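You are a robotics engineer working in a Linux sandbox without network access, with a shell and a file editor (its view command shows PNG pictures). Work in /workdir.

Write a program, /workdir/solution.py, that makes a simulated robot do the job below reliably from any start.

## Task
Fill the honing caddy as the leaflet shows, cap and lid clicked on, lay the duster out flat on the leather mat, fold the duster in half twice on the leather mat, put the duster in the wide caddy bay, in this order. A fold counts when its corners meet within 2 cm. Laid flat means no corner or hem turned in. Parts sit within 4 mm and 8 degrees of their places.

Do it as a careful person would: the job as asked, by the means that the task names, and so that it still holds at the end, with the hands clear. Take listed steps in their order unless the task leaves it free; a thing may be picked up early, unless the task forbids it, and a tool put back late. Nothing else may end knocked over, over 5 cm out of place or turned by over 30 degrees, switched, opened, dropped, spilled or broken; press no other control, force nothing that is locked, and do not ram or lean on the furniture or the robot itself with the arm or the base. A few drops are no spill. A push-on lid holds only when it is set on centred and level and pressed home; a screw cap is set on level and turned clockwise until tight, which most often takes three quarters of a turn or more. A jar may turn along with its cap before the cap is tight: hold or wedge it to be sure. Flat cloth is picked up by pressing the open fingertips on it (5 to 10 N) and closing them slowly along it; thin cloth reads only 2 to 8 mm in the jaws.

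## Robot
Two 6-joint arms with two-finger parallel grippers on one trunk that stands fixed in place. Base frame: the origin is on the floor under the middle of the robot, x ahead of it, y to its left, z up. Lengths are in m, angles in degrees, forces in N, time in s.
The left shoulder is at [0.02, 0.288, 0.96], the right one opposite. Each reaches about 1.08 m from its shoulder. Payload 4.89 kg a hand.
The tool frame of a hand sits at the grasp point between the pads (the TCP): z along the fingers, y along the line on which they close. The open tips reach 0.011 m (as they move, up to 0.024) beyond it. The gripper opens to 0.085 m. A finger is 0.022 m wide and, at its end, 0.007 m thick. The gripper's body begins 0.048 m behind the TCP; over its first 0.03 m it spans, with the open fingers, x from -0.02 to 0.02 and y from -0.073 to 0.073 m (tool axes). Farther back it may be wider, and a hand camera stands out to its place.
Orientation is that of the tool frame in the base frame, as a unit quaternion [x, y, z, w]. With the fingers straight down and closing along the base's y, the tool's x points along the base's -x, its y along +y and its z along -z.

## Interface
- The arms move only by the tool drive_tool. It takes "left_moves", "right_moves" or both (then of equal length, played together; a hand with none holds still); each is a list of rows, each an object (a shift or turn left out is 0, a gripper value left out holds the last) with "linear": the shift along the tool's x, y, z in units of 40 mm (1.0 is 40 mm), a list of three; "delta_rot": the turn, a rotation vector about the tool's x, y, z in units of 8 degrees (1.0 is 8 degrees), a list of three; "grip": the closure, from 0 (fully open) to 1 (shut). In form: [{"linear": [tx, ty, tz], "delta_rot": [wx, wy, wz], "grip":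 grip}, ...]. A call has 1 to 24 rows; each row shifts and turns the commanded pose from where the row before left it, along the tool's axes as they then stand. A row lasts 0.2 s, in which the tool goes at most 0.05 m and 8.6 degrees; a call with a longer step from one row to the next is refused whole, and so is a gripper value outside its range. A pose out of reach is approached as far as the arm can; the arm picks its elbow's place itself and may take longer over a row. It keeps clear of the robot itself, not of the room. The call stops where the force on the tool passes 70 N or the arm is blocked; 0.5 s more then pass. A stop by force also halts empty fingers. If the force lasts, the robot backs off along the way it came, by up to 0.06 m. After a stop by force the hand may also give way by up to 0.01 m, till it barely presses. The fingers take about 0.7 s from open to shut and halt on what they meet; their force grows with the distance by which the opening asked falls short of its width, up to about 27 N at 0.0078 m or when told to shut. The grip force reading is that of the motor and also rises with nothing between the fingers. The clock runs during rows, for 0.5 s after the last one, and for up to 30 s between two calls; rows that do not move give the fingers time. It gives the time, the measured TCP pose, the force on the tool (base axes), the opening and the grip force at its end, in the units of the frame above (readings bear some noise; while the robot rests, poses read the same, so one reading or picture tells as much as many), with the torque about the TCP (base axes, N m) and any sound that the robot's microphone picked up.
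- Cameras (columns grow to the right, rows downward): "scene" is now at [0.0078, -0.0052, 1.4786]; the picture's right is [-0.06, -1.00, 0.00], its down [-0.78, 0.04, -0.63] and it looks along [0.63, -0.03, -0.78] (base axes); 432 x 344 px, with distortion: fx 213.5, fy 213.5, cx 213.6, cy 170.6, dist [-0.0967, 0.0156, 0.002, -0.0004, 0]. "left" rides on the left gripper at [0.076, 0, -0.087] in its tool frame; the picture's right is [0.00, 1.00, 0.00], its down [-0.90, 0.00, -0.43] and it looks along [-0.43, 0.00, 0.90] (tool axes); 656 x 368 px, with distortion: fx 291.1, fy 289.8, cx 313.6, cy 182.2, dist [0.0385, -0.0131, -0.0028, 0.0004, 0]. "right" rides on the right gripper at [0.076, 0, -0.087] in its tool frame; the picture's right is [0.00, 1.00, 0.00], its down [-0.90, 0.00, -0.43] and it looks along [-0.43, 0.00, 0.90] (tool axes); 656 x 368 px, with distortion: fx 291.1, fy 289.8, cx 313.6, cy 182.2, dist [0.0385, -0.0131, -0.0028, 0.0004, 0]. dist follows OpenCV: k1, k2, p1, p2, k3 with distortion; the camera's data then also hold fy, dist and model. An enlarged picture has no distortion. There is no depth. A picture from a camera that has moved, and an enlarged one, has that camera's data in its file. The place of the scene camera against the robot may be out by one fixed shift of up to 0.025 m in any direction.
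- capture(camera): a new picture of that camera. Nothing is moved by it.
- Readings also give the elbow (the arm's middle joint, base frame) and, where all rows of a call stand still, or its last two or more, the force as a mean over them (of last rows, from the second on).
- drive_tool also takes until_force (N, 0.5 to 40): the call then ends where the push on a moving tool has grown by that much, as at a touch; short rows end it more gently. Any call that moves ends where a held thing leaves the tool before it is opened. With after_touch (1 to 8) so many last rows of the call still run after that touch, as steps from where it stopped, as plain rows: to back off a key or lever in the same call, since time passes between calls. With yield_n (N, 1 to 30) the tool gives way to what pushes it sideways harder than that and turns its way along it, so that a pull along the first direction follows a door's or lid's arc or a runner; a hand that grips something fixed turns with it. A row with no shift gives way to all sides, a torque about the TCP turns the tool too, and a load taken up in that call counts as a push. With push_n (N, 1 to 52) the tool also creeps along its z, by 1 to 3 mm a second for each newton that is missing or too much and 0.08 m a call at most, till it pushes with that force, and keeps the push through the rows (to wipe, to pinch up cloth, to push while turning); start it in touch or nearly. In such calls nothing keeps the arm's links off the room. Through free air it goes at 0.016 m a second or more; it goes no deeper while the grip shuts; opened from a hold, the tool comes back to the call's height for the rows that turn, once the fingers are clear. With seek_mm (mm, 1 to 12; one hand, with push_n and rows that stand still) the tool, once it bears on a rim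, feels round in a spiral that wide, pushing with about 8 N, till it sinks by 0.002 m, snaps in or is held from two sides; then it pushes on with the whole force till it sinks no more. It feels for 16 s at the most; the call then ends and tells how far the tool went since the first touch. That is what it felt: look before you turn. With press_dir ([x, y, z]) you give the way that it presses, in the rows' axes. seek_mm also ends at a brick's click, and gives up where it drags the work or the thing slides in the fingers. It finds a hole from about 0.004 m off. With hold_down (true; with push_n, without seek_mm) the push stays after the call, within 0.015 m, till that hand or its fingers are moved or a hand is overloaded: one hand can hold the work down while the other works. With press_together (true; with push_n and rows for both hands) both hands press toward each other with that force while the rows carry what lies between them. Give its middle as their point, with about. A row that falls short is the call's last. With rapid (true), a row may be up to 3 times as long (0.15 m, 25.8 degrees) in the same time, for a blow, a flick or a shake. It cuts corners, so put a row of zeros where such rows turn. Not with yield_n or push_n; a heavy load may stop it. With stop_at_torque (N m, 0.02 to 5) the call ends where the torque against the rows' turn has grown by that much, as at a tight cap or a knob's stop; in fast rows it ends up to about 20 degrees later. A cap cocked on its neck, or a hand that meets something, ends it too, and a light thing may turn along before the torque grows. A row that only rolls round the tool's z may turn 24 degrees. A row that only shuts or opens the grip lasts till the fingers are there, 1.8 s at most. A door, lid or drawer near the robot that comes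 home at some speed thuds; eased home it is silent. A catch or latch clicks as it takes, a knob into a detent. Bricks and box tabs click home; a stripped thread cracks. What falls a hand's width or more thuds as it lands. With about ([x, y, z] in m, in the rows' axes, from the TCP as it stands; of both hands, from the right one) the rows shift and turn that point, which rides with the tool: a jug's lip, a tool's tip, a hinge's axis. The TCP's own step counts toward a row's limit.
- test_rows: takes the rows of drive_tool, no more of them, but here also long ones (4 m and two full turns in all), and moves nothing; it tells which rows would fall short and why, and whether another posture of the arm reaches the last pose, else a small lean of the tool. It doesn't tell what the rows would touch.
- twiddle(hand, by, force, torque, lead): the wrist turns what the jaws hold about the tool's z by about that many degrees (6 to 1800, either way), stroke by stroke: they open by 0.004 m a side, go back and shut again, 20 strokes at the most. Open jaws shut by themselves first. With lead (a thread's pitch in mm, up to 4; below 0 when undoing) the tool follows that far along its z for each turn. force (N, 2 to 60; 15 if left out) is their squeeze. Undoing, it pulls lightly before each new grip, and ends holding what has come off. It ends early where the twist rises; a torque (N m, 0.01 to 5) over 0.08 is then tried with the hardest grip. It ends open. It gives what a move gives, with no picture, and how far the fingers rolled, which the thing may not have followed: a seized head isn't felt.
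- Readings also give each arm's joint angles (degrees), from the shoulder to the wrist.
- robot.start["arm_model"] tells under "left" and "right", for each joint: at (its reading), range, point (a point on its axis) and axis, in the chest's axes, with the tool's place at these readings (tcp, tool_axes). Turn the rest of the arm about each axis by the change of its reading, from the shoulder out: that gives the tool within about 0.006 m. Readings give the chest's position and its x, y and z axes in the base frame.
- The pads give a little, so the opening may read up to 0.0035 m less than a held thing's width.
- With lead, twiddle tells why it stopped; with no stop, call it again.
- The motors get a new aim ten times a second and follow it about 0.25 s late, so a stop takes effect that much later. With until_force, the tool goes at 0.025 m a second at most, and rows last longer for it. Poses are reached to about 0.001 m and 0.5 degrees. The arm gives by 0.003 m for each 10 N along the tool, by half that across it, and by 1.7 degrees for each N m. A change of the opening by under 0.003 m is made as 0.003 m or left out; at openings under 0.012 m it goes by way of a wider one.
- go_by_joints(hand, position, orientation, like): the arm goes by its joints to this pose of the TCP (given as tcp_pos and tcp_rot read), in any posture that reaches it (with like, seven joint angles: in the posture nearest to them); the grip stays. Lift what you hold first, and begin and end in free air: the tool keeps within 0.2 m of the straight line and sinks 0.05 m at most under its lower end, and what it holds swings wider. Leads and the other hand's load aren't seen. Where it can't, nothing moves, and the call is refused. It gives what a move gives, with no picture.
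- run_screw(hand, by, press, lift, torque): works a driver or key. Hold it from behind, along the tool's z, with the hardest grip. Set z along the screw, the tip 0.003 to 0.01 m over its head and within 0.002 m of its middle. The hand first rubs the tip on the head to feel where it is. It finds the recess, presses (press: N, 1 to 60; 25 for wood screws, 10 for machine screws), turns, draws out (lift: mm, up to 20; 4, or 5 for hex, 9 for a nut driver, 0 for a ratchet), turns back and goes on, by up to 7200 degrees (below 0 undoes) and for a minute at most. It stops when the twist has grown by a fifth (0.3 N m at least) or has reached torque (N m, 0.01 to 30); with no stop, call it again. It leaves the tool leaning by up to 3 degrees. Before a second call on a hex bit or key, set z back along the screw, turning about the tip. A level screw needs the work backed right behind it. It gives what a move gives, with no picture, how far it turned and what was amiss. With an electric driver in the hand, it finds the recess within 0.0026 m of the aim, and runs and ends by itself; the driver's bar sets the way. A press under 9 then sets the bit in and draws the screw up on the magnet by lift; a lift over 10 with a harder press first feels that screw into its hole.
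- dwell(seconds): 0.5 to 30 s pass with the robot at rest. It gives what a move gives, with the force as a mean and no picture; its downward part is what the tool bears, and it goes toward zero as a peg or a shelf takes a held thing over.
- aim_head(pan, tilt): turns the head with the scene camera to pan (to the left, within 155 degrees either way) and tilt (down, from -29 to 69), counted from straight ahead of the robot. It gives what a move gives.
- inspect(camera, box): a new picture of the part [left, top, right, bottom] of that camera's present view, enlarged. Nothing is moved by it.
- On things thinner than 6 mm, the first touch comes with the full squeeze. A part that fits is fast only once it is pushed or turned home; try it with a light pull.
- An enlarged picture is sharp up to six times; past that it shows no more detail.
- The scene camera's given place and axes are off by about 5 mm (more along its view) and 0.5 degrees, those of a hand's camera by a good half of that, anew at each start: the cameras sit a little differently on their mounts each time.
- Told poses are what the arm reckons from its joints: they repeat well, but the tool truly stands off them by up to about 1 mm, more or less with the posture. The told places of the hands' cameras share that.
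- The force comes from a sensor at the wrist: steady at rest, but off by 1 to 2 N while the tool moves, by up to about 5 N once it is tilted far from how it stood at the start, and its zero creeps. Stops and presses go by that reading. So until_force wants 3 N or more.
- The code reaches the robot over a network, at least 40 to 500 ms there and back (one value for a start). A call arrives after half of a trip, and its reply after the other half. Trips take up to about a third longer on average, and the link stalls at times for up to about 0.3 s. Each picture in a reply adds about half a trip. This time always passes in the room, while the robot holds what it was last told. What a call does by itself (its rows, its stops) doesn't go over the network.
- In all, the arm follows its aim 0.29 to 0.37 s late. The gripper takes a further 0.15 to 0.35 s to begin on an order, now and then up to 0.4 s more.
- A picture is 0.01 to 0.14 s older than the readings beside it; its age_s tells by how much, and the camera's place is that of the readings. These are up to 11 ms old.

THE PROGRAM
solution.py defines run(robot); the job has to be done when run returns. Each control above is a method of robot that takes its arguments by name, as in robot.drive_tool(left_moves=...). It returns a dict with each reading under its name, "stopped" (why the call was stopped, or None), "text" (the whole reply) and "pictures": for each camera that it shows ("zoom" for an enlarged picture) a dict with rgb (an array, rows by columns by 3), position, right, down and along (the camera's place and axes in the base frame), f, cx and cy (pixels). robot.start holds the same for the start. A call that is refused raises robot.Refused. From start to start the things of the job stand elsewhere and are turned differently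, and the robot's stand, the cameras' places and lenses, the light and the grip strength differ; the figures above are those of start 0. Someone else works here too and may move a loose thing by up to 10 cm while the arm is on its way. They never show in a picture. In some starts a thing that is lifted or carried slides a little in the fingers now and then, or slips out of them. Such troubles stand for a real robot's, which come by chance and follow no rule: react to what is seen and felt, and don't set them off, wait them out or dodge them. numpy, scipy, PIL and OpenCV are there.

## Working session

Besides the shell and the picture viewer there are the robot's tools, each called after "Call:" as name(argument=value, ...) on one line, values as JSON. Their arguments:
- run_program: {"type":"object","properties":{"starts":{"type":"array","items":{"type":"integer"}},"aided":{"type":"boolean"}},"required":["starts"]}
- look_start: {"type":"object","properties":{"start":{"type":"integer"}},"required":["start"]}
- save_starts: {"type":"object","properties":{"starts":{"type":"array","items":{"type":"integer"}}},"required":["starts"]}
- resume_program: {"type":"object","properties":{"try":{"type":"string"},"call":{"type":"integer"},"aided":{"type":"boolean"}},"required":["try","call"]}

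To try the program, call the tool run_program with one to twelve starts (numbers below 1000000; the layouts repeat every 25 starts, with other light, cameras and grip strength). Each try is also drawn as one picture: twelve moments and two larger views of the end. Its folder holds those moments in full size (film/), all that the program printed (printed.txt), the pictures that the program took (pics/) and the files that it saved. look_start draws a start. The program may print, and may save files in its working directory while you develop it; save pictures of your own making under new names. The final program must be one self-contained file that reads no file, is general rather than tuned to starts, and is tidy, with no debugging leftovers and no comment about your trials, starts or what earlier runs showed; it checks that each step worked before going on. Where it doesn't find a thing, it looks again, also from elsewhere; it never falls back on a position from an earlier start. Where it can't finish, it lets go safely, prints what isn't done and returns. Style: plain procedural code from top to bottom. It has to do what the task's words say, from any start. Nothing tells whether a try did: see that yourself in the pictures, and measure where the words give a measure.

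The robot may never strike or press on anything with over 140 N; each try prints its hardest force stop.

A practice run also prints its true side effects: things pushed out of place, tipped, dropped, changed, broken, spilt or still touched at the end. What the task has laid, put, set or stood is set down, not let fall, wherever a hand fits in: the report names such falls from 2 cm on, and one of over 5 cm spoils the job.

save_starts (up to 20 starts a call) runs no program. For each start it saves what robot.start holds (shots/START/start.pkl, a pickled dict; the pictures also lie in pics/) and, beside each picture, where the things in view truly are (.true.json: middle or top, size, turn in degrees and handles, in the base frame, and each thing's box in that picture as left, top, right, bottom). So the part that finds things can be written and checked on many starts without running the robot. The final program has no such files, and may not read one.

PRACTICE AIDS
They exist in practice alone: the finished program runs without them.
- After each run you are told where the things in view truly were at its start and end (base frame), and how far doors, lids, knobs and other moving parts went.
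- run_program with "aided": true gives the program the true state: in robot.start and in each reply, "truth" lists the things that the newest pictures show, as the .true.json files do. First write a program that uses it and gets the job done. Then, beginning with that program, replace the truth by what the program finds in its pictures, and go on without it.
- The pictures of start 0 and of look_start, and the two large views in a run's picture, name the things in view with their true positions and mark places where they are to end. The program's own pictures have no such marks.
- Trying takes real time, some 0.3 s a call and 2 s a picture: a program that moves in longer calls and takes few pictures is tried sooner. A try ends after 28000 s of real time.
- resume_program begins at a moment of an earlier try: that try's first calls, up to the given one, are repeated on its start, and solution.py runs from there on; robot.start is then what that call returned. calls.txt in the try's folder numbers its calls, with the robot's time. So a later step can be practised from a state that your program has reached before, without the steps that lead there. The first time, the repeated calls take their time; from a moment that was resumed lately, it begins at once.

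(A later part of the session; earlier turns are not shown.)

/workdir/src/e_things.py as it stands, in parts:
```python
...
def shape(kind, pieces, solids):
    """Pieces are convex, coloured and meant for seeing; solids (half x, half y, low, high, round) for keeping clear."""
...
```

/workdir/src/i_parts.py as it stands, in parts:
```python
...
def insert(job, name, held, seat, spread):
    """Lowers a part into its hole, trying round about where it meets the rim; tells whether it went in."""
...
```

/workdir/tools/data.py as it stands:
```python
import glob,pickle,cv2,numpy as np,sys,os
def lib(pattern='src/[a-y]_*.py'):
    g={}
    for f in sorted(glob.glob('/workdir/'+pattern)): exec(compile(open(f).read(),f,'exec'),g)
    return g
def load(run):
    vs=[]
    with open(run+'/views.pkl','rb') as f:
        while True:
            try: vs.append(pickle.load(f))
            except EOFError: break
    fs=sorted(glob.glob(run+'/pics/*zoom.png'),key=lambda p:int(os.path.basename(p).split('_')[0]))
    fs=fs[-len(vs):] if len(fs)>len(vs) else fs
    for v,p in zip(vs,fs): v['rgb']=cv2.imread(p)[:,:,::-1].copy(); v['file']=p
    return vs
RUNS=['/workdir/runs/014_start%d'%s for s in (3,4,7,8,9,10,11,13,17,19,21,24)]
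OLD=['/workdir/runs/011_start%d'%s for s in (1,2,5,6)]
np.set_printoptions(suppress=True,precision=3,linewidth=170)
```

```bash
cd /workdir; cat src/b_move.py; cat dev/clothlib.py; cat tools/step.py; cat tools/f2.py; python tools/f2.py 058
```

```text
# ---------------------------------------------------------------- moving

def note(job, reply):
    job["now"] = reply
    job["heard"].append(reply["text"].lower())
    return reply


def tcp(job, hand):
    now = job["now"]
    return pose(now[hand + "_tcp_pos"], Rotation.from_quat(now[hand + "_tcp_rot"]).as_matrix())


def gap(job, hand):
    return job["now"][hand + "_finger_gap"]


def force(job, hand):
    return np.array(job["now"][hand + "_contact_force"])


def closure(opening):
    return float(np.clip(1 - opening / 0.085, 0, 1))


def row_between(A, B):
    return {"linear": (A[:3, :3].T @ (B[:3, 3] - A[:3, 3]) / 0.04).tolist(),
            "delta_rot": (turn_between(A, B) / 8).tolist()}


def drive(job, paths, step=0.04, spin=8.0, openings=None, rest=0, **options):
    """Takes each hand through its list of poses in straight lines; tells why it stopped early."""
    last = {hand: tcp(job, hand) for hand in paths}
    rows = {hand: [] for hand in paths}
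    for goals in zip(*paths.values()):
        goals = dict(zip(paths, goals))
        count = int(max(1, *(np.ceil(max(norm(T[:3, 3] - last[hand][:3, 3]) / step,
                                         norm(turn_between(last[hand], T)) / spin))
                             for hand, T in goals.items())))
        for hand, T in goals.items():
            stops = [blend(last[hand], T, k / count) for k in range(count + 1)]
            rows[hand] += [row_between(A, B) for A, B in zip(stops, stops[1:])]
        last = goals
    for hand in paths:
        rows[hand] += [{"linear": [0, 0, 0]} for _ in range(rest)]
        if openings and hand in openings:
            rows[hand][0]["grip"] = closure(openings[hand])
    for first in range(0, len(rows[hand]), 24):
        moves = {hand + "_moves": rows[hand][first:first + 24] for hand in paths}
        reply = note(job, job["robot"].drive_tool(**moves, **options))
        if reply["stopped"]:
            return reply["stopped"]
    return None


def rise(job, hands, by, **options):
    return drive(job, {hand: [shifted(tcp(job, hand), by * UP)] for hand in hands}, **options)


def grip(job, hand, opening):
    note(job, job["robot"].drive_tool(**{hand + "_moves": [{"grip": closure(opening)}, {"linear": [0, 0, 0]}]}))
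    return gap(job, hand)


def joints_of(job, hand):
    return np.delete(np.array(job["now"][hand + "_joint angles"], float), 2)


def other(hand):
    return "left" if hand == "right" else "right"


def arm_balls(hand, joints, opening):
    T, links = place_arm(hand, joints)
    return np.vstack([links, moved_balls(T, gripper_balls(round(opening, 3)))])


def sweep(stops):
    """Joint angles in small steps through a list of postures."""
    legs = [np.linspace(a, b, 2 + int(np.max(np.abs(b - a) / [2.5, 2.5, 5, 6, 6, 8])))[1:] for a, b in zip(stops, stops[1:])]
    return np.vstack(legs)


def find_route(job, hand, goal, opening, solids, load=None):
    """Tool poses that lead to the goal clear of the room, the things and the other arm, or None."""
    here, there = joints_of(job, hand), solve_arm(hand, goal, spare=0)
    if there is None:
        return None
    mate = arm_balls(other(hand), joints_of(job, other(hand)), gap(job, other(hand)))
    mate = mate[mate[:, 3] > 0.005]

    def room(joints):
        balls = arm_balls(hand, joints, opening)
        if load is not None:
            balls = np.vstack([balls, moved_balls(place_arm(hand, joints)[0], load)])
        return min(distance_to(solids, balls), distance_between(balls[::2], mate) - 0.01)

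    lifts = np.multiply.outer(sorted(itertools.product((0, 3, 7, 13, 21), repeat=2), key=sum), [0, -1.3, 0.6, -0.7, 0, 0])
    swerves = np.random.default_rng(0).normal(0, (8, 8, 10, 15, 10, 25), (80, 2, 6)) * np.linspace(0.2, 1.5, 80)[:, None, None]
    ends = min(room(here), room(there))
    best, best_path = min(0.002, ends - 0.002), None
    for first, last in lifts if load is not None else [*lifts, *swerves + np.outer((0.2, -0.2), there - here)]:
        path = sweep([here, here + first, there + last, there])
        if np.any(path < JOINT_LOW - 3) or np.any(path > JOINT_HIGH + 3):
            continue
        least = np.inf
        for joints in path[np.argsort(np.arange(len(path)) % 4, kind="stable")]:
            least = min(least, room(joints))
            if least <= best:
                break
        if least > best:
            best, best_path = least, path
        if best > min(0.02, ends - 0.002) and best_path is not None:
            break
    if best_path is None:
        return None
    return [place_arm(hand, joints)[0] for joints in best_path[:-1]] + [goal]


def thinned(start, path, step, spin):
    """The path redrawn as poses that lie one full row apart."""
    path = [start] + path
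    lengths = [max(norm(B[:3, 3] - A[:3, 3]) / step, norm(turn_between(A, B)) / spin, 1e-6) for A, B in zip(path, path[1:])]
    marks = np.concatenate([[0], np.cumsum(lengths)])
    places = np.interp(np.linspace(0, marks[-1], int(marks[-1]) + 2)[1:-1], marks, np.arange(len(path)))
    return [blend(path[int(k)], path[int(k) + 1], k % 1) for k in places] + [path[-1]]


def travel(job, hand, goal, opening=None, load=None, ignore=(), rest=1):
    """Takes a hand through free air to the goal; tells whether it got there."""
    width = gap(job, hand) if opening is None else opening
    path = find_route(job, hand, goal, width, obstacles(job, ignore), load)
    if path is None:
        return False
    pace = 1.0 if load is not None else 1.8
    path = thinned(tcp(job, hand), path, 0.046 * pace, 8.0 * pace)
    drive(job, {hand: path}, step=0.049 * pace, spin=8.5 * pace, rest=rest, rapid=pace > 1,
          openings=None if opening is None else {hand: opening})
    return norm(tcp(job, hand)[:3, 3] - goal[:3, 3]) < 0.008 and norm(turn_between(tcp(job, hand), goal)) < 4

U, V = np.eye(3)[:2]
def own(job): return apply(inverse(job['bench']), job['robot'].truth['duster']['own_corners'])
def state(job, tag=''):
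    if 'duster' not in job['robot'].truth: return log('CLOTH', tag)
    d = job['robot'].truth['duster']; c = own(job)
    log('CLOTH', tag, str(mm(c).round().astype(int).tolist()).replace(' ', ''), 'sides', mm(norm(c - np.roll(c, -1, 0))).round().astype(int), d['lies_open'], 'top', mm(d['top_z'] - .743), 'real', round(time.time() - _t0))
def jaws(job, hand): return look(job, hand, apply(tcp(job, hand), box_corners((0, 0, .03), (.02, .09, .05))))
def resumed(robot):
    job = new_job(robot); job.update(pickle.loads(SNAP)); return job
def after(name, then):
    f = globals()[name]
    def g(*a, **k):
        r = f(*a, **k); then(r, *a); return r
    globals()[name] = g
def before(name, first):
    f = globals()[name]
    def g(*a, **k):
        first(*a); return f(*a, **k)
    globals()[name] = g
def pairs(job):
    if 'duster' not in job['robot'].truth: return ''
    c = own(job); return 'XY %s 3D %d' % (mm([norm((c[a] - c[b])[:2]) for a, b in ((0, 1), (1, 2), (2, 3), (3, 0), (0, 2), (1, 3))]).round().astype(int), 1000 * spatial.distance.pdist(c).max())
after('see_cloth', lambda r, job, *a: (state(job, 'seen'), log('SEEN', 'area %.2f %s' % (share_shown(r), ' '.join('%d/%d' % (1000 * h['length'], 1000 * h['fault']) for h in hems_of(r))) if r else 'NOT SEEN', pairs(job))))
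after('has_cloth', lambda r, job, poses, *a: log('PINCH', 'ok' if r else 0.0, *['%s%.1f/%.0fN' % (h[0], 1000 * gap(job, h), job['now'][h + '_grasp_force']) for h in poses]))
after('plan_lay', lambda r, job, *a: log('PLAN', r and ('%+d' % r['toward'], r['drop'], {h: mm(fingertips(job, p[0])).round().tolist() for h, p in r['paths'].items()})))
after('plan_pull', lambda r, job, *a: log('DRAW', r and ('-v', '+u', '+v', '-u', 'S%d:' % (1000 * norm(r[1]['left'][0][:3, 3] - r[1]['right'][0][:3, 3])))[r[0]] + '%d' % (1000 * norm(r[1]['left'][0][:3, 3] - r[1]['left'][-1][:3, 3]))))
before('unpinch', lambda job, *a: (jaws(job, 'right'), state(job, 'down')))
for _n in ('lay', 'fold_once', 'fold_again', 'shake_out', 'roll_up'): traced(_n)
def _chk(name, f): return lambda job, cloth: f(job, cloth) and not log('STAGE', name)
STAGES[:] = [(n, globals()[m.__name__], _chk(n, c), h) for n, m, c, h in STAGES]
import sys; sys.path.insert(0,'/workdir/tools')
from maps import *
# step.py RUN act R px cols [starts]: true-colour top views before and after each such step
run,act,R,px,cols=sys.argv[1],sys.argv[2],float(sys.argv[3])/1000,int(sys.argv[4]),int(sys.argv[5]); M=maps(run); V={}
def top(m,which=-1):
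    if m['start'] not in V: V.clear(); V[m['start']]=load('/workdir/runs/%s_start%d'%(run,m['start']))
    v=[v for v in V[m['start']] if v['n']<=m['n']][which]; c=m['c']; mid=(c['rim'].min(0)+c['rim'].max(0))/2
    g=np.linspace(-R,R,px); grid=mid+flat(np.dstack(np.meshgrid(g,-g)))
    im=sample(v['rgb'].astype(np.float32),project(v,apply(m['job']['bench'],grid))); im=np.ascontiguousarray(np.clip(im*200/np.percentile(im[...,0],80),0,255).astype(np.uint8)[:,:,::-1])
    for j,p in enumerate(m['own']):
        q=((p-mid)[:2]*[1,-1]/R/2+.5)*px; cv2.circle(im,tuple(q.astype(int)),3,[(0,0,255),(255,0,0),(0,160,0),(0,0,0)][j],-1)
    cv2.putText(im,'%d #%d'%(m['start'],m['n']),(2,11),0,.4,(255,255,255),1); return im
ims=[]
for a,b in zip(M,M[1:]):
    if b['act'].startswith(act) and (len(sys.argv)<7 or str(b['start']) in sys.argv[6:] or '-a' in sys.argv[6:] and len(sys.argv)==7): ims+=[top(b)] if '-a' in sys.argv else [top(a),top(b)]
sheet(ims,cols)
import sys,re,glob,numpy as np
# corners (bottom .. top ply) after each fold/stow, relative to the bottom one
for run in sys.argv[1:]:
  for f in sorted(glob.glob('/workdir/runs/%s*/log.txt'%run)):
    c=None; act=None; order=None
    for l in open(f):
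        m=re.search(r'> (fold_once|fold_again|stow|lay|shake_out)',l)
        if m or 'DRAW' in l:
            act=m and m.group(1)
            if act=='fold_once':
                order=[np.argmax(c[:,:2]@w) for w in ((1,1),(-1,1),(-1,-1),(1,-1))]; print(f.split('/')[-2],l.split()[0])
        m=re.search(r'CLOTH (\w+) (\[\[\S+\]\])',l)
        if m:
            c=np.array(eval(m.group(2)))
            if order is not None and act in('fold_once','fold_again','stow'):
                d=c[order]
                if act=='fold_once':
                    if m.group(1)=='seen': print('   F1',*[str(x).replace(' ','').ljust(14) for x in ((d[1]-d[0]).tolist(),(d[2]-d[3]).tolist())])
                elif m.group(1)!='down' or act=='stow': print('   '+act[:6].ljust(6),m.group(1).ljust(6),str(d[0].tolist()).replace(' ','').ljust(16),*[str(x).replace(' ','').ljust(14) for x in (d[1:]-d[0]).tolist()],'max',int(max(np.linalg.norm(a-b) for a in d for b in d)))
058_start122 #145
   F1 [0,0,-1]       [4,-2,-1]     
   fold_a seen   [58,122,4]       [-2,1,0]       [1,-2,6]       [-8,9,7]       max 14
   stow   held   [56,129,4]       [1,-4,0]       [4,-4,5]       [-6,10,7]      max 17
   stow   near   [79,-13,5]       [0,-1,-1]      [22,-11,-1]    [0,-1,7]       max 25
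   stow   over   [152,-70,8]      [0,-1,0]       [17,9,24]      [-3,1,8]       max 31
   stow   down   [218,-86,9]      [2,-2,0]       [24,10,6]      [2,-1,8]       max 26
   stow   seen   [217,-87,9]      [2,-1,0]       [17,9,4]       [3,1,8]        max 19
058_start125 #110
   F1 [-1,-6,-1]     [-1,4,-2]     
   fold_a seen   [55,122,6]       [0,-4,-1]      [-4,-4,2]      [-6,11,-1]     max 16
   stow   held   [57,126,5]       [-2,-8,0]      [-1,-5,2]      [-5,12,0]      max 20
   stow   near   [75,22,5]        [1,-6,0]       [25,-14,0]     [-5,3,1]       max 34
   stow   over   [156,-31,8]      [6,-3,3]       [27,9,23]      [-1,0,-1]      max 37
   stow   down   [231,-41,11]     [5,-3,-1]      [34,15,0]      [-2,1,0]       max 38
   stow   seen   [230,-41,11]     [5,-2,-1]      [32,15,0]      [-3,1,1]       max 37
058_start128 #124
   F1 [2,-4,0]       [4,-2,-2]     
   fold_a seen   [58,122,4]       [-2,0,-1]      [-6,4,4]       [-11,9,-1]     max 14
   stow   held   [55,125,3]       [1,-3,0]       [-8,10,7]      [-12,13,0]     max 20
   stow   near   [91,7,3]         [1,-3,0]       [-10,-3,1]     [-14,-5,0]     max 15
   stow   over   [192,-45,12]     [1,-2,-1]      [-11,-8,8]     [-9,-16,-6]    max 19
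   stow   down   [265,-60,9]      [0,-1,-1]      [-8,-12,3]     [-10,-17,0]    max 19
   stow   seen   [263,-60,9]      [2,-1,-1]      [-9,-13,6]     [-11,-17,0]    max 20
058_start129 #139
   F1 [-2,-1,-1]     [2,-2,-2]     
   fold_a seen   [58,120,4]       [-2,-1,-1]     [5,-4,10]      [-4,10,-1]     max 19
   stow   held   [59,126,3]       [-3,-6,0]      [2,-1,8]       [-3,13,0]      max 19
   stow   near   [72,-5,4]        [2,-4,-1]      [7,-10,1]      [-7,0,0]       max 17
   stow   over   [157,-68,4]      [5,-3,1]       [7,-7,17]      [-3,-7,-1]     max 20
   stow   down   [233,-80,9]      [3,-3,-1]      [13,-6,8]      [-4,-8,0]      max 18
   stow   seen   [232,-81,9]      [4,-2,-1]      [9,-6,9]       [-4,-7,0]      max 15
058_start130 #171
   F1 [-4,2,-1]      [-2,8,-3]     
   fold_a seen   [55,122,7]       [-1,0,-1]      [-1,-11,-1]    [-8,2,0]       max 14
   stow   held   [52,129,5]       [2,-7,0]       [2,-15,0]      [-9,3,1]       max 21
   stow   near   [91,3,5]         [1,-5,-1]      [15,-21,1]     [-9,-3,1]      max 30
   stow   over   [162,-46,14]     [3,-3,0]       [19,-6,18]     [-3,-6,-2]     max 29
   stow   down   [232,-58,11]     [3,-3,-1]      [26,-6,0]      [-2,-6,1]      max 28
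   stow   seen   [231,-59,11]     [3,-3,-1]      [26,-4,0]      [-2,-6,1]      max 28
058_start133 #160
   F1 [2,-1,-4]      [2,-3,0]      
   fold_a seen   [56,119,8]       [0,1,-4]       [0,-3,2]       [-2,3,2]       max 7
   stow   held   [56,125,6]       [1,-4,-2]      [-2,7,4]       [0,10,2]       max 14
   stow   near   [70,9,6]         [2,0,-2]       [1,-1,2]       [-1,2,2]       max 5
   stow   over   [146,-47,8]      [7,0,-4]       [1,0,8]        [-3,2,2]       max 13
   stow   down   [218,-60,12]     [2,-1,-4]      [5,1,2]        [-1,1,2]       max 7
   stow   seen   [218,-60,12]     [2,-1,-4]      [6,0,4]        [0,1,2]        max 9
058_start134 #70
   F1 [0,1,-4]       [0,3,-1]      
   fold_a seen   [51,125,4]       [5,-3,-1]      [9,-8,0]       [-8,7,0]       max 22
   stow   held   [53,129,4]       [3,-7,-1]      [5,0,0]        [-6,9,0]       max 18
   stow   near   [72,-6,4]        [4,-2,-1]      [8,-1,-1]      [-4,0,0]       max 12
   stow   over   [151,-64,7]      [4,1,0]        [7,5,4]        [-1,-2,0]      max 11
   stow   down   [224,-75,9]      [2,0,-1]       [4,3,-1]       [-1,-3,1]      max 8
   stow   seen   [224,-76,9]      [2,2,-1]       [4,3,-1]       [-2,-3,1]      max 8
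058_start136 #60
   F1 [3,-8,0]       [0,-4,0]      
   fold_a seen   [50,128,4]       [5,-9,0]       [-2,-8,5]      [-2,-4,5]      max 10
   stow   held   [46,138,4]       [9,-18,0]      [-2,-4,6]      [-3,0,3]       max 21
   stow   near   [80,18,5]        [5,-4,-1]      [2,-4,3]       [-1,-2,3]      max 7
   stow   over   [156,-35,4]      [5,0,2]        [-5,1,15]      [-5,1,4]       max 16
   stow   down   [214,-53,9]      [5,-1,0]       [7,-2,4]       [0,-1,4]       max 8
   stow   seen   [214,-53,9]      [5,-1,0]       [7,-2,4]       [0,-1,4]       max 8
058_start137 #127
   F1 [-2,1,-7]      [0,2,0]       
   fold_a seen   [53,126,6]       [1,-5,-2]      [4,-9,-2]      [-11,6,0]      max 21
   stow   held   [54,131,5]       [1,-9,-1]      [4,-4,-1]      [-5,7,1]       max 17
   stow   near   [76,-7,5]        [4,-5,-1]      [8,-4,-1]      [-4,-1,0]      max 12
   stow   over   [146,-60,9]      [11,-5,-3]     [7,0,7]        [0,-4,1]       max 12
   stow   down   [215,-72,9]      [6,-2,0]       [6,-1,1]       [-1,-4,2]      max 7
   stow   seen   [215,-72,9]      [6,-2,0]       [6,0,1]        [-1,-4,2]      max 8
```

```bash
cd /workdir; python tools/maps.py 058 >/dev/null 2>&1; python tools/step.py 058 stow 110 270 6; python tools/f2.py 056 057 | grep -E "fold_a|start" | paste - - | cut -c1-130 | head -40
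```

```text
056_start110 #215	056_start110 #260
056_start110 #311	056_start110 #356
   fold_a seen   [51,125,8]       [2,1,-4]       [-2,-10,-2]    [-7,-2,0]      max 11	056_start111 #97
056_start111 #141	   fold_a seen   [55,125,5]       [0,-1,-1]      [0,-9,3]       [0,-6,3]       max 9
056_start114 #107	056_start114 #152
   fold_a seen   [56,121,4]       [-2,-1,0]      [3,-8,2]       [4,-5,0]       max 8	056_start116 #298
   fold_a seen   [53,124,4]       [4,-5,0]       [5,-7,9]       [0,-6,5]       max 12	056_start117 #139
056_start117 #187	   fold_a seen   [56,124,5]       [0,-3,0]       [-1,-9,2]      [-3,-5,2]      max 9
056_start119 #102	   fold_a seen   [54,122,6]       [-2,-1,-2]     [-4,-13,0]     [-6,-3,0]      max 13
056_start120 #62	056_start120 #110
   fold_a seen   [54,123,4]       [2,-1,-2]      [0,-7,4]       [-1,-6,2]      max 8	057_start122 #99
   fold_a seen   [54,123,4]       [1,-1,0]       [6,-5,7]       [0,0,9]        max 10	057_start123 #112
   fold_a seen   [52,120,12]      [0,2,-6]       [2,-8,-4]      [-5,2,-1]      max 12	057_start125 #88
   fold_a seen   [48,118,5]       [7,-4,0]       [11,4,7]       [8,14,0]       max 18	057_start126 #190
   fold_a seen   [65,98,11]       [-1,-1,-2]     [-31,16,0]     [-30,22,-6]    max 37	057_start127 #422
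   fold_a seen   [54,122,7]       [3,0,-3]       [-3,-8,13]     [-3,-7,10]     max 18	057_start128 #100
   fold_a seen   [54,125,3]       [0,-4,0]       [8,-13,4]      [7,-7,1]       max 15	057_start129 #144
   fold_a seen   [56,121,4]       [-1,-1,-1]     [4,-13,0]      [1,-1,1]       max 13	057_start130 #136
   fold_a seen   [55,126,5]       [2,-3,0]       [-8,-5,3]      [-11,5,4]      max 15	057_start131 #173
   fold_a seen   [55,123,6]       [2,1,-1]       [11,-11,-2]    [-3,3,1]       max 20	057_start132 #281
   fold_a seen   [53,121,18]      [-9,-8,-6]     [1,-6,2]       [-6,3,4]       max 15	057_start133 #126
   fold_a seen   [54,118,5]       [0,-1,-1]      [3,-3,9]       [3,2,0]        max 10	
```

View /workdir/pics/m1.png

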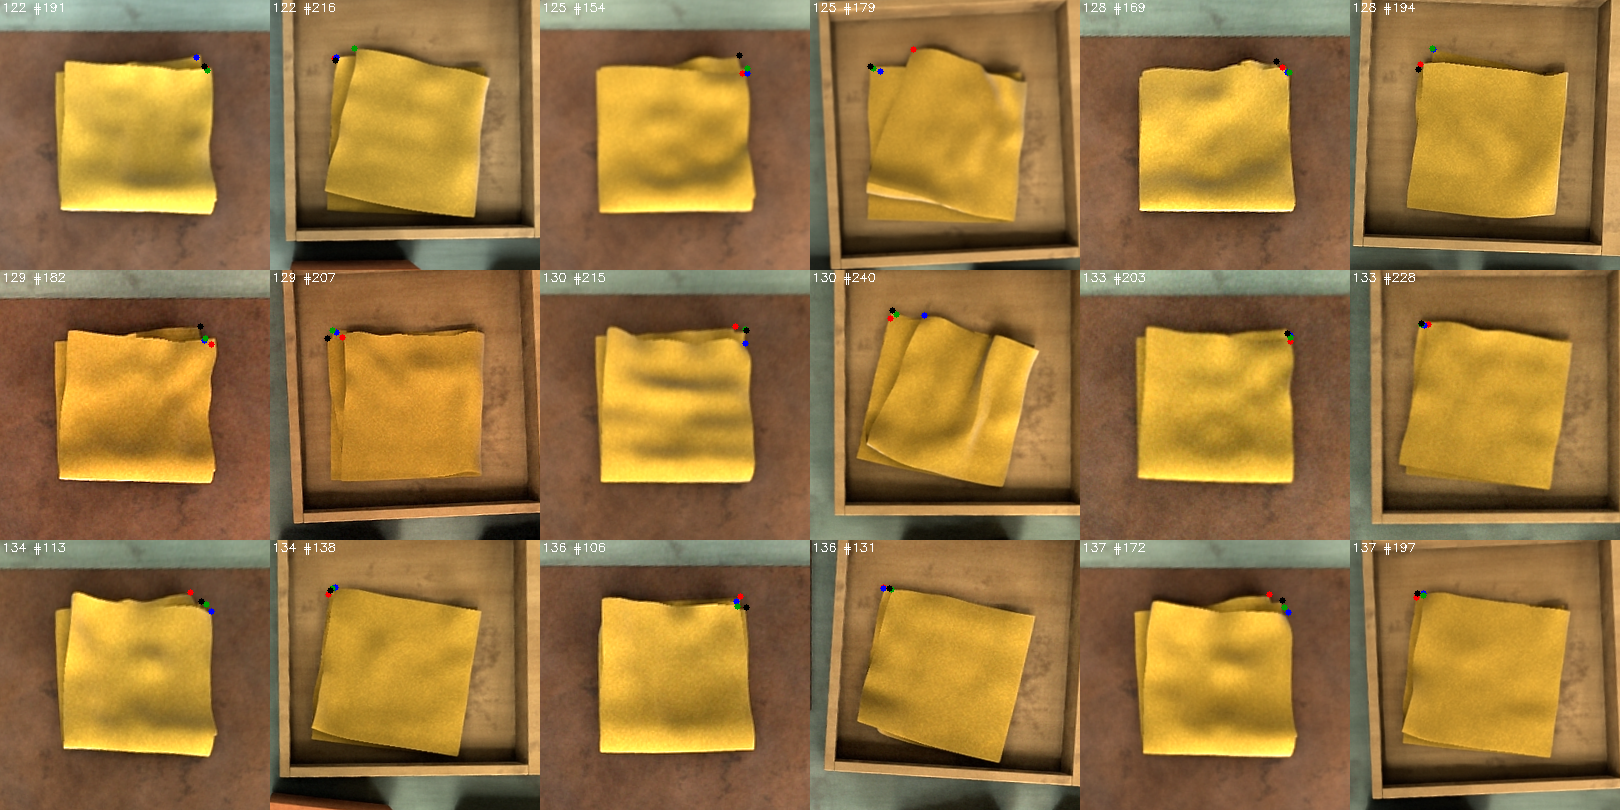

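```bash
cd /workdir; cat tools/pic.py tools/maps.py; sed -n '/> stow/,$p' runs/058_start125/log.txt | cut -c1-170 | head -40
```

```text
import sys; sys.path.insert(0,'/workdir/tools')
from data import *
# pic.py cols height run sel... ; sel = call number or name of the calling function
os.system("rm -f /workdir/pics/m1.png"); ims=[]; c,H=int(sys.argv[1]),int(sys.argv[2]); W=H*16//9+2
for a in sys.argv[3:]:
    if a[0]=='0' and '_' in a or 'start' in a: vs=load('/workdir/runs/'+a); run=a; continue
    for v in vs:
        if str(v['n']) in a.split(',') or set(a.split(','))&set(v['by']) or a=='all':
            im=v['rgb'][:,:,::-1]; im=cv2.resize(im,(int(im.shape[1]*H/im.shape[0]),H),interpolation=cv2.INTER_AREA); im=np.pad(im,((0,0),(0,W-im.shape[1]),(0,0)))
            cv2.putText(im,'%s #%d'%(run[4:],v['n']),(3,13),0,.45,(255,255,255),1); ims.append(im)
while len(ims)%c: ims.append(0*ims[0])
cv2.imwrite('/workdir/pics/m1.png',np.vstack([np.hstack(ims[k:k+c]) for k in range(0,len(ims),c)]))
import sys; sys.path.insert(0,'/workdir/tools')
from data import *
import re,glob
globals().update(lib())
# maps.py RUN : caches the cloth maps of a run in /tmp/maps_RUN.pkl ; import for show()
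def build(run):
    out=[]
    for d in sorted(glob.glob('/workdir/runs/%s_*'%run)):
        vs=[v for v in load(d) if 'see_cloth' in v['by']]; L=[l for l in open(d+'/log.txt') if l[0]=='#']; act=''
        for l in L:
            n=int(l.split()[0][1:])
            if 'PLAN' in l: act='L'+(l.split("'")[1] if "'" in l else 'N')
            elif 'DRAW' in l and 'None' not in l: act='D'+l.split()[-1]
            elif re.search('> (fold|stow|shake_out)',l): act=l.split()[-1]
            elif 'left the tool' in l: act+='!'
            elif 'STAGE' in l: out[-1]['ok']=True
            elif 'SEEN area' in l:
                pair=[v for v in vs if v['n']<=n][-2:]; v=pair[-1]; job=v['job']; t=v['truth'].get('duster'); own=apply(inverse(job['bench']),t['own_corners']) if t else np.zeros((4,3))
                mid=(job['cloth near'].min(0)+job['cloth near'].max(0))/2
                c=cloth_map(job,pair,mid,{'fold_o':.005,'fold_a':.008}.get(act[:6],.013 if act[:4]=='stow' else .003))
                if c: c['shade']=c['shade'].astype(np.float32)
                out.append(dict(start=int(d.split('start')[1]),n=n,act=act,own=own,t=t,c=c,ok=False,job=job))
    pickle.dump(out,open('/tmp/maps_%s.pkl'%run,'wb'))
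def maps(run): return [m for m in pickle.load(open('/tmp/maps_%s.pkl'%run,'rb')) if m['c']]
def tile(m,k=.62,R=150,hems=True):
    c=m['c']; mid=(c['rim'].min(0)+c['rim'].max(0))/2; x,y=((mid-c['origin'])[:2]*1000).astype(int)+200
    sh=c['shade'].mean(0); sh=sh-np.median(sh[c['area']]); im=np.pad(np.clip(140+250*sh,20,255)*c['area'],200)[y-R:y+R,x-R:x+R][::-1]
    im=cv2.cvtColor(cv2.resize(im.astype(np.uint8),None,fx=k,fy=k,interpolation=cv2.INTER_AREA),cv2.COLOR_GRAY2BGR)
    P=lambda p:(int(((p[0]-mid[0])*1000+R)*k),int((R-(p[1]-mid[1])*1000)*k))
    cv2.rectangle(im,P((-.153,-.153)),P((.153,.153)),(0,90,160),1)
    for h in hems_of(c) if hems else ():
        x,y=P(h['ends'].mean(0)-h['outward']*.03); cv2.putText(im,'%d/%d'%(1000*h['length'],1000*h['fault']),(x-20,y+4),0,.34,(0,255,255),1)
    for j,p in enumerate(m['own']): cv2.circle(im,P(p),3,[(0,0,255),(255,0,0),(0,255,0),(255,255,255)][j],1)
    cv2.putText(im,'%d #%d %s %.2f%s'%(m['start'],m['n'],m['act'],share_shown(c),' OK'*m['ok']),(2,9),0,.34,(255,255,255),1); m['P']=P
    return im
def sheet(ims,cols):
    ims=list(ims)
    while len(ims)%cols: ims.append(0*ims[0])
    cv2.imwrite('/workdir/pics/m1.png',np.vstack([np.hstack(ims[k:k+cols]) for k in range(0,len(ims),cols)]))
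if __name__=='__main__': build(sys.argv[1])
#154 > stow
#154  > survey
#155   . 363.7 {} r1 [ 602.1  137.3 1064.9] F[-0.1 -0.2  0.3] g85.2/0.2 
#156   . 366.5 {'rapid': True} r9 [ 752.9 -321.2 1141.3] F[-0.4  0.3  0.4] g85.2/0.1 
#157  < survey ok 
#157  > find_caddy
#157   < caddy_by_dots 4 dots [-0.4  0.   0. ] [0. 0. 0.] 
#157   < caddy_by_dots 0 dots [0. 0. 0.] [0. 0. 0.] 
#157  < find_caddy True 
#157  VAR lean 0.6
#157  > roll_up right
#158   . 370.2 {'rapid': True} r8 [651.7  95.5 834.6] F[0.  0.  0.4] g46.4/0.1 
#159   . 372.2 {} r5 [653.   94.  779.4] F[-0.1 -0.2  0.3] g46.4/0.0 
#160   . 374.3 {'until_force': 5} r5 [652.7  95.5 765.7] F[-0.5  0.   1.8] g46.4/0.0 !! stopped in row 5 (right hand): touch
#161   . 377.8 {'push_n': 6} r12 [672.8 115.9 768.2] F[-3.9 -3.1  6.9] g14.8/4.7 
#162   . 379.0 {} r1 [672.6 116.6 770.1] F[-0.8 -0.4  0.5] g13.6/0.3 
#163   . 381.4 {} r2 [672.4 116.7 772. ] F[-3.  -0.9  4.5] g2.8/39.9 
#163   PINCH ok r2.8/40N
#163  < roll_up True 
#165  CLOTH held [[56,121,7],[55,118,5],[57,126,5],[52,138,5]] sides [ 4  8 13 18] 0.23 top 28.0 real 1434
#166  . 386.9 {} r17 [653.2 -44.6 808.3] F[-0.9  0.1 -1.2] g2.4/40.0 
#168  CLOTH near [[100,8,5],[76,16,5],[75,22,5],[70,25,6]] sides [25  6  6 34] 0.23 top 68.0 real 1476
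#169  . 391.7 {} r13 [ 745.5 -159.5  821.9] F[-1.5  1.1  0. ] g2.4/39.9 
#171  CLOTH over [[183,-22,31],[162,-34,11],[156,-31,8],[155,-31,7]] sides [31  7  2 38] 0.22 top 80.0 real 1511
#172  . 395.6 {} r9 [ 817.8 -225.8  782.4] F[-1.5  1.5  0.3] g2.4/40.1 
#173  CLOTH down [[265,-26,11],[236,-44,10],[231,-41,11],[229,-40,11]] sides [35  5  3 39] 0.25 top 42.0 real 1535
#174  . 397.9 {} r4 [ 808.8 -215.4  790.3] F[-1.   0.8 -0.2] g30.4/0.1 
#175  . 400.3 {} r7 [ 835.5 -246.5  850.4] F[-1.2  0.9  0. ] g30.4/0.0 
#175 < stow None 
#176 . 402.4 {'rapid': True} r5 [ 800.8 -229.1 1044. ] F[-0.3  0.5  0. ] g84.8/0.1 
#178 . 404.8 {'rapid': True} r4 [ 752.2 -135.5 1043. ] F[-0.2  0.   0.5] g84.8/0.1 
#179 CLOTH seen [[262,-26,11],[235,-43,10],[230,-41,11],[227,-40,12]] sides [33  6  3 38] 0.28 top 30.0 real 1559
#179 SEEN area 0.27 119/3 130/7 128/20 138/11 XY [33  5  3 38 36  8] 3D 38
#179 CAP
#180 . 408.3 {'rapid': True} r9 [ 450.9 -600.2 1051. ] F[0.3 0.5 0.2] g29.6/0.0 
```

```bash
cd /workdir; cat src/d_colour.py; grep -n "def cloth_patch" -A22 src/*.py | cut -d- -f3- | head -60
```

```text
# ---------------------------------------------------------------- colours

# Ranges of hue, depth of colour and brightness, all counted from the bench's own paint.
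COLOURS = {
    "grey": (33, 100, 0.07, 0.27, -2.0, 0.25),
    "white": (-5, 52, 0.07, 0.27, -0.15, 2.0),
    "orange": (-44, -22, 0.53, 1.2, -1.1, 1.0),
    "red": (-14, 15, 0.65, 3.0, -2.0, 1.0),
    "blue": (98, 140, 0.28, 2.0, -1.5, 0.6),
    "green": (-178, -135, 0.18, 1.0, -2.0, 0.2),
    "paste": (-142, -100, 0.22, 1.0, -2.0, 0.5),
    "label": (-142, -70, 0.09, 0.35, -1.5, 1.0),
    "steel": (-12, 110, 0.065, 0.3, -2.0, 2.0),
    "yellow": (-88, -52, 0.42, 3.0, -3.0, 1.2),
    "wood": (-56, -31, 0.25, 1.0, -3.0, 1.0),
    "leather": (-31, -5, 0.24, 0.7, -1.6, 0.0),
}
GLARE = (25, 0.15, 1.0)
PALETTE = np.array([(0, 0, 0), (0.43, -0.19, -0.6), (0.345, -0.335, 0)])


def tints(rgb):
    levels = np.log(cv2.GaussianBlur(rgb.astype(np.float32), (0, 0), 1.0) + 4)
    return np.dstack([levels[..., 0] - levels[..., 1], levels[..., 2] - levels[..., 1], levels.mean(2)])


def bench_paint(rgb):
    """The tint of the green bench top in a picture that also shows the mat and the caddy."""
    tint = tints(rgb).reshape(-1, 3)
    low, cell = np.array([-0.5, -0.9, 2.4]), np.array([0.015, 0.015, 0.1])
    counts = np.histogramdd((tint - low) / cell, [np.arange(size) - 0.5 for size in (90, 80, 36)])[0]
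    counts = np.log(ndimage.gaussian_filter(counts, 1.0) + 0.1)
    paints = np.mgrid[-0.35:0.15:0.01, -0.35:0.15:0.01, 3.6:5.3:0.1].reshape(3, -1).T
    merit = sum(ndimage.map_coordinates(counts, ((paints + offset - low) / cell).T, order=1) for offset in PALETTE)
    paint = paints[np.argmax(merit)]
    for _ in range(3):
        paint = np.median(tint[np.all(np.abs(tint - paint) < (0.04, 0.04, 0.5), axis=1)], axis=0)
    return paint


def mask(view, colour):
    """1 where the picture has this colour, or one of these colours, and 0 elsewhere."""
    if "hues" not in view:
        tint = tints(view["rgb"]) - view["paint"].astype(np.float32)
        view["hues"] = np.dstack([np.degrees(np.arctan2(tint[..., 1], tint[..., 0])),
                                  np.hypot(tint[..., 0], tint[..., 1]), tint[..., 2]])
        view["hues"][view["rgb"].min(2) > 225] = GLARE
    if colour not in view:
        ranges = [np.array(COLOURS[name], float) for name in colour.split()]
        view[colour] = np.any([cv2.inRange(view["hues"], r[::2].copy(), r[1::2].copy()) for r in ranges], axis=0).astype(np.float32)
    return view[colour]


def sample(image, pixels):
    flat = np.asarray(pixels, np.float32).reshape(-1, np.shape(pixels)[-2], 2)
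    values = [cv2.remap(image, flat[k:k + 30000], None, cv2.INTER_LINEAR) for k in range(0, len(flat), 30000)]
    return np.concatenate(values).reshape(np.shape(pixels)[:-1] + image.shape[2:])
src/g_survey.py:63:def cloth_patch(view):
    """The largest patch of the duster's colour in the picture."""
    yellow = cv2.morphologyEx(mask(view, "yellow"), cv2.MORPH_OPEN, np.ones((3, 3)))
    patches, count = ndimage.label(cv2.morphologyEx(yellow, cv2.MORPH_CLOSE, np.ones((5, 5))))
    return ndimage.binary_fill_holes(patches == 1 + np.argmax(np.bincount(patches.ravel(), minlength=2)[1:]))


def note_heap(job, view):
    """Notes the room that the duster takes, strip by strip."""
    pixels = np.argwhere(cloth_patch(view))[::3, ::-1]
    points = apply(inverse(job["bench"]), on_level(view, pixels, job["bench"][2, 3] + 0.012))
    job["cloth near"] = points
    strips = [points[points[:, 1] // 0.03 == k] for k in np.unique(points[:, 1] // 0.03)]
    job["heap"] = [block(job["bench"], [*strip.min(0)[:2], 0], [*strip.max(0)[:2], 0.05]) for strip in strips]


def find_parts(job, views, fallen=()):
    """Looks for every part that isn't seated yet; those that may have fallen also in other ways and places."""
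    loose = [name for name in SEATS if name not in job["seated"]]
    for name in loose:
        T, match, seen = fit(job, views, name, job["things"][name], LYING, 0.005) if name in job["things"] else (None, 0, 1)
        if match > 0.8:
            job["things"][name] = T
```

```bash
cd /workdir; python tools/pic.py 6 175 058_start125 trail 058_start130 trail 058_start122 trail 058_start133 trail; python - <<'E'
import sys; sys.path.insert(0,'/workdir/tools')
from data import *
ims=[]
for s in (125,130,122,133,137):
    vs=load('/workdir/runs/058_start%d'%s)
    vs=[v for v in vs if 'stow' in v['by'] and 'trail' in v['by']][:6]
    row=[]
    for v in vs:
        im=v['rgb'][:,:,::-1]; H=200; im=cv2.resize(im,(int(im.shape[1]*H/im.shape[0]),H),interpolation=cv2.INTER_AREA)
        cv2.putText(im,'%d #%d'%(s,v['n']),(3,13),0,.45,(255,255,255),1); row.append(im)
    ims.append(np.hstack(row))
W=max(i.shape[1] for i in ims)
cv2.imwrite('/workdir/pics/m1.png',np.vstack([np.pad(i,((0,0),(0,W-i.shape[1]),(0,0))) for i in ims]))
E
```

```text
(no output)
```

View /workdir/pics/m1.png

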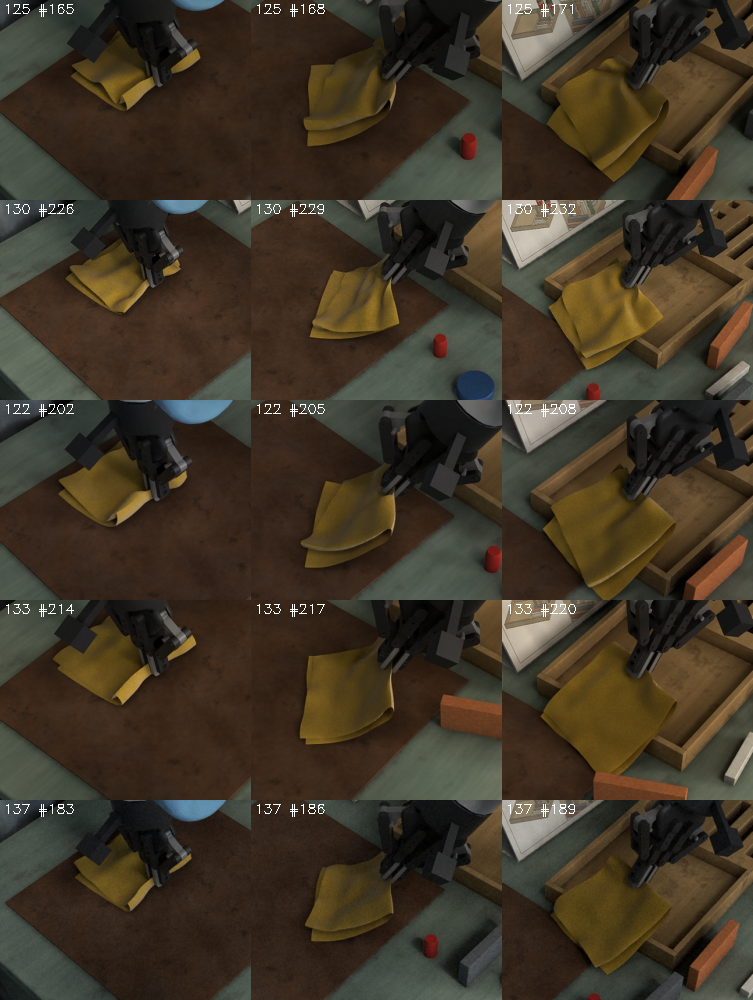

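```bash
cd /workdir; python - <<'E'
import sys; sys.path.insert(0,'/workdir/tools')
from data import *
ims=[]
for s in (125,130,122,133,137):
    vs=load('/workdir/runs/058_start%d'%s)
    k=[i for i,v in enumerate(vs) if 'stow' in v['by'] and 'trail' in v['by']][0]
    row=[]
    for v in vs[k-1:k+3]:
        im=v['rgb'][:,:,::-1]; H=270; im=cv2.resize(im,(int(im.shape[1]*H/im.shape[0]),H),interpolation=cv2.INTER_AREA)
        im=np.clip(im*(230/np.percentile(im[...,2],97)),0,255).astype(np.uint8)
        cv2.putText(im,'%d #%d'%(s,v['n']),(3,13),0,.45,(255,255,255),1); row.append(im)
    ims.append(np.hstack(row))
W=max(i.shape[1] for i in ims)
cv2.imwrite('/workdir/pics/m1.png',np.vstack([np.pad(i,((0,0),(0,W-i.shape[1]),(0,0))) for i in ims]))
E
for s in 125 130 122 128 129 133 134 136 137; do echo $s; sed -n '/> stow/,/< roll_up/p' runs/058_start$s/log.txt | sed -n '/> roll_up/,/< roll_up/p' | sed -n 4,7p | cut -c1-110; done
```

```text
125
#160   . 374.3 {'until_force': 5} r5 [652.7  95.5 765.7] F[-0.5  0.   1.8] g46.4/0.0 !! stopped in row 5 (righ
#161   . 377.8 {'push_n': 6} r12 [672.8 115.9 768.2] F[-3.9 -3.1  6.9] g14.8/4.7 
#162   . 379.0 {} r1 [672.6 116.6 770.1] F[-0.8 -0.4  0.5] g13.6/0.3 
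#163   . 381.4 {} r2 [672.4 116.7 772. ] F[-3.  -0.9  4.5] g2.8/39.9 
130
#221   . 467.3 {'until_force': 5} r5 [728.4 149.7 766.6] F[ 0.2 -0.3  1.8] g46.1/0.0 !! stopped in row 5 (righ
#222   . 471.3 {'push_n': 6} r12 [748.3 171.5 768.9] F[-1.  -0.4  4.7] g14.4/0.0 
#223   . 472.4 {} r1 [748.2 170.2 770.7] F[-0.3  0.3  0. ] g14.1/0.0 
#224   . 474.4 {} r2 [748.4 170.2 771.2] F[0.2 0.6 0.3] g2.9/22.0 
122
#197   . 439.6 {'until_force': 5} r5 [702.4 116.1 766.5] F[-0.3 -0.2  2. ] g45.9/0.1 !! stopped in row 5 (righ
#198   . 443.0 {'push_n': 6} r12 [722.5 134.9 768.9] F[-4.7 -5.2 10.2] g15.2/3.2 
#199   . 444.2 {} r1 [723.5 135.9 769.9] F[-0.6 -1.3  1.2] g14.5/0.9 
#200   . 450.3 {} r2 [723.2 135.6 770.9] F[-0.8 -1.5  2.5] g4.0/6.6 
128
#175   . 358.7 {'until_force': 5} r5 [738.4 158.  767.6] F[-1.   0.2  1.6] g46.0/0.0 !! stopped in row 5 (righ
#176   . 362.6 {'push_n': 6} r12 [760.2 179.7 769.8] F[-1.5 -0.2  8. ] g14.1/0.2 
#177   . 363.5 {} r1 [759.6 178.7 770.4] F[-0.3  0.   1.3] g14.1/0.5 
#178   . 369.5 {} r2 [759.7 178.4 770.2] F[-0.9 -1.6  2.5] g4.0/3.4 
129
#188   . 414.1 {'until_force': 5} r5 [657.4  92.3 767.3] F[-1.1  0.1  2.6] g45.9/0.2 !! stopped in row 5 (righ
#189   . 417.3 {'push_n': 6} r12 [678.3 110.  769.7] F[-2.7 -2.9  8. ] g10.8/2.0 
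#190   . 418.3 {} r1 [678.6 111.5 771.2] F[-0.2 -0.1  0.2] g10.5/1.1 
#191   . 424.3 {} r2 [678.4 111.6 772. ] F[-0.5 -0.5  1. ] g3.3/11.4 
133
#209   . 468.9 {'until_force': 5} r5 [651.   92.3 767.1] F[-0.2 -0.1  1.7] g46.0/0.3 !! stopped in row 5 (righ
#210   . 472.2 {'push_n': 6} r12 [671.  111.3 769.6] F[-5.3 -5.2 10.3] g13.6/3.8 
#211   . 473.3 {} r1 [672.1 112.5 770.3] F[-1.  -0.8  1.1] g12.8/1.6 
#212   . 479.3 {} r2 [671.6 112.  771. ] F[-1.5 -1.3  2.4] g5.2/7.6 
134
#119   . 242.4 {'until_force': 5} r5 [732.2 150.1 766.6] F[-0.6 -0.9  1.6] g46.4/0.0 !! stopped in row 5 (righ
#120   . 245.6 {'push_n': 6} r12 [753.7 168.6 769. ] F[-3.9 -4.6 10. ] g15.7/6.0 
#121   . 246.6 {} r1 [754.4 169.3 769.7] F[-1.3 -1.5  1.7] g14.1/0.5 
#122   . 248.6 {} r2 [754.3 169.4 770.8] F[-1.3 -2.9  3.7] g2.9/41.6 
136
#112   . 226.0 {'until_force': 5} r5 [662.3  80.5 767.4] F[0.2 0.1 1.8] g45.9/0.3 !! stopped in row 5 (right h
#113   . 229.1 {'push_n': 6} r12 [681.8 101.  768.9] F[-3.5 -3.8  8.9] g15.3/3.3 
#114   . 230.1 {} r1 [682.9 101.5 770.3] F[-0.8 -0.3  0.8] g14.1/0.3 
#115   . 236.1 {} r2 [682.5 101.5 770.9] F[-1.2 -0.2  1.6] g4.5/8.8 
137
#178   . 369.1 {'until_force': 5} r5 [651.1  87.5 767.1] F[-0.3  0.5  1.2] g46.0/0.1 !! stopped in row 5 (righ
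#179   . 372.9 {'push_n': 6} r12 [671.7 108.  769.4] F[-1.4 -0.1  6.8] g12.3/1.5 
#180   . 373.9 {} r1 [671.6 108.6 770.7] F[-0.7  0.6  0.1] g13.7/0.1 
#181   . 379.8 {} r2 [671.5 108.6 770.8] F[-1.2  0.4  0.3] g4.4/3.2 
```

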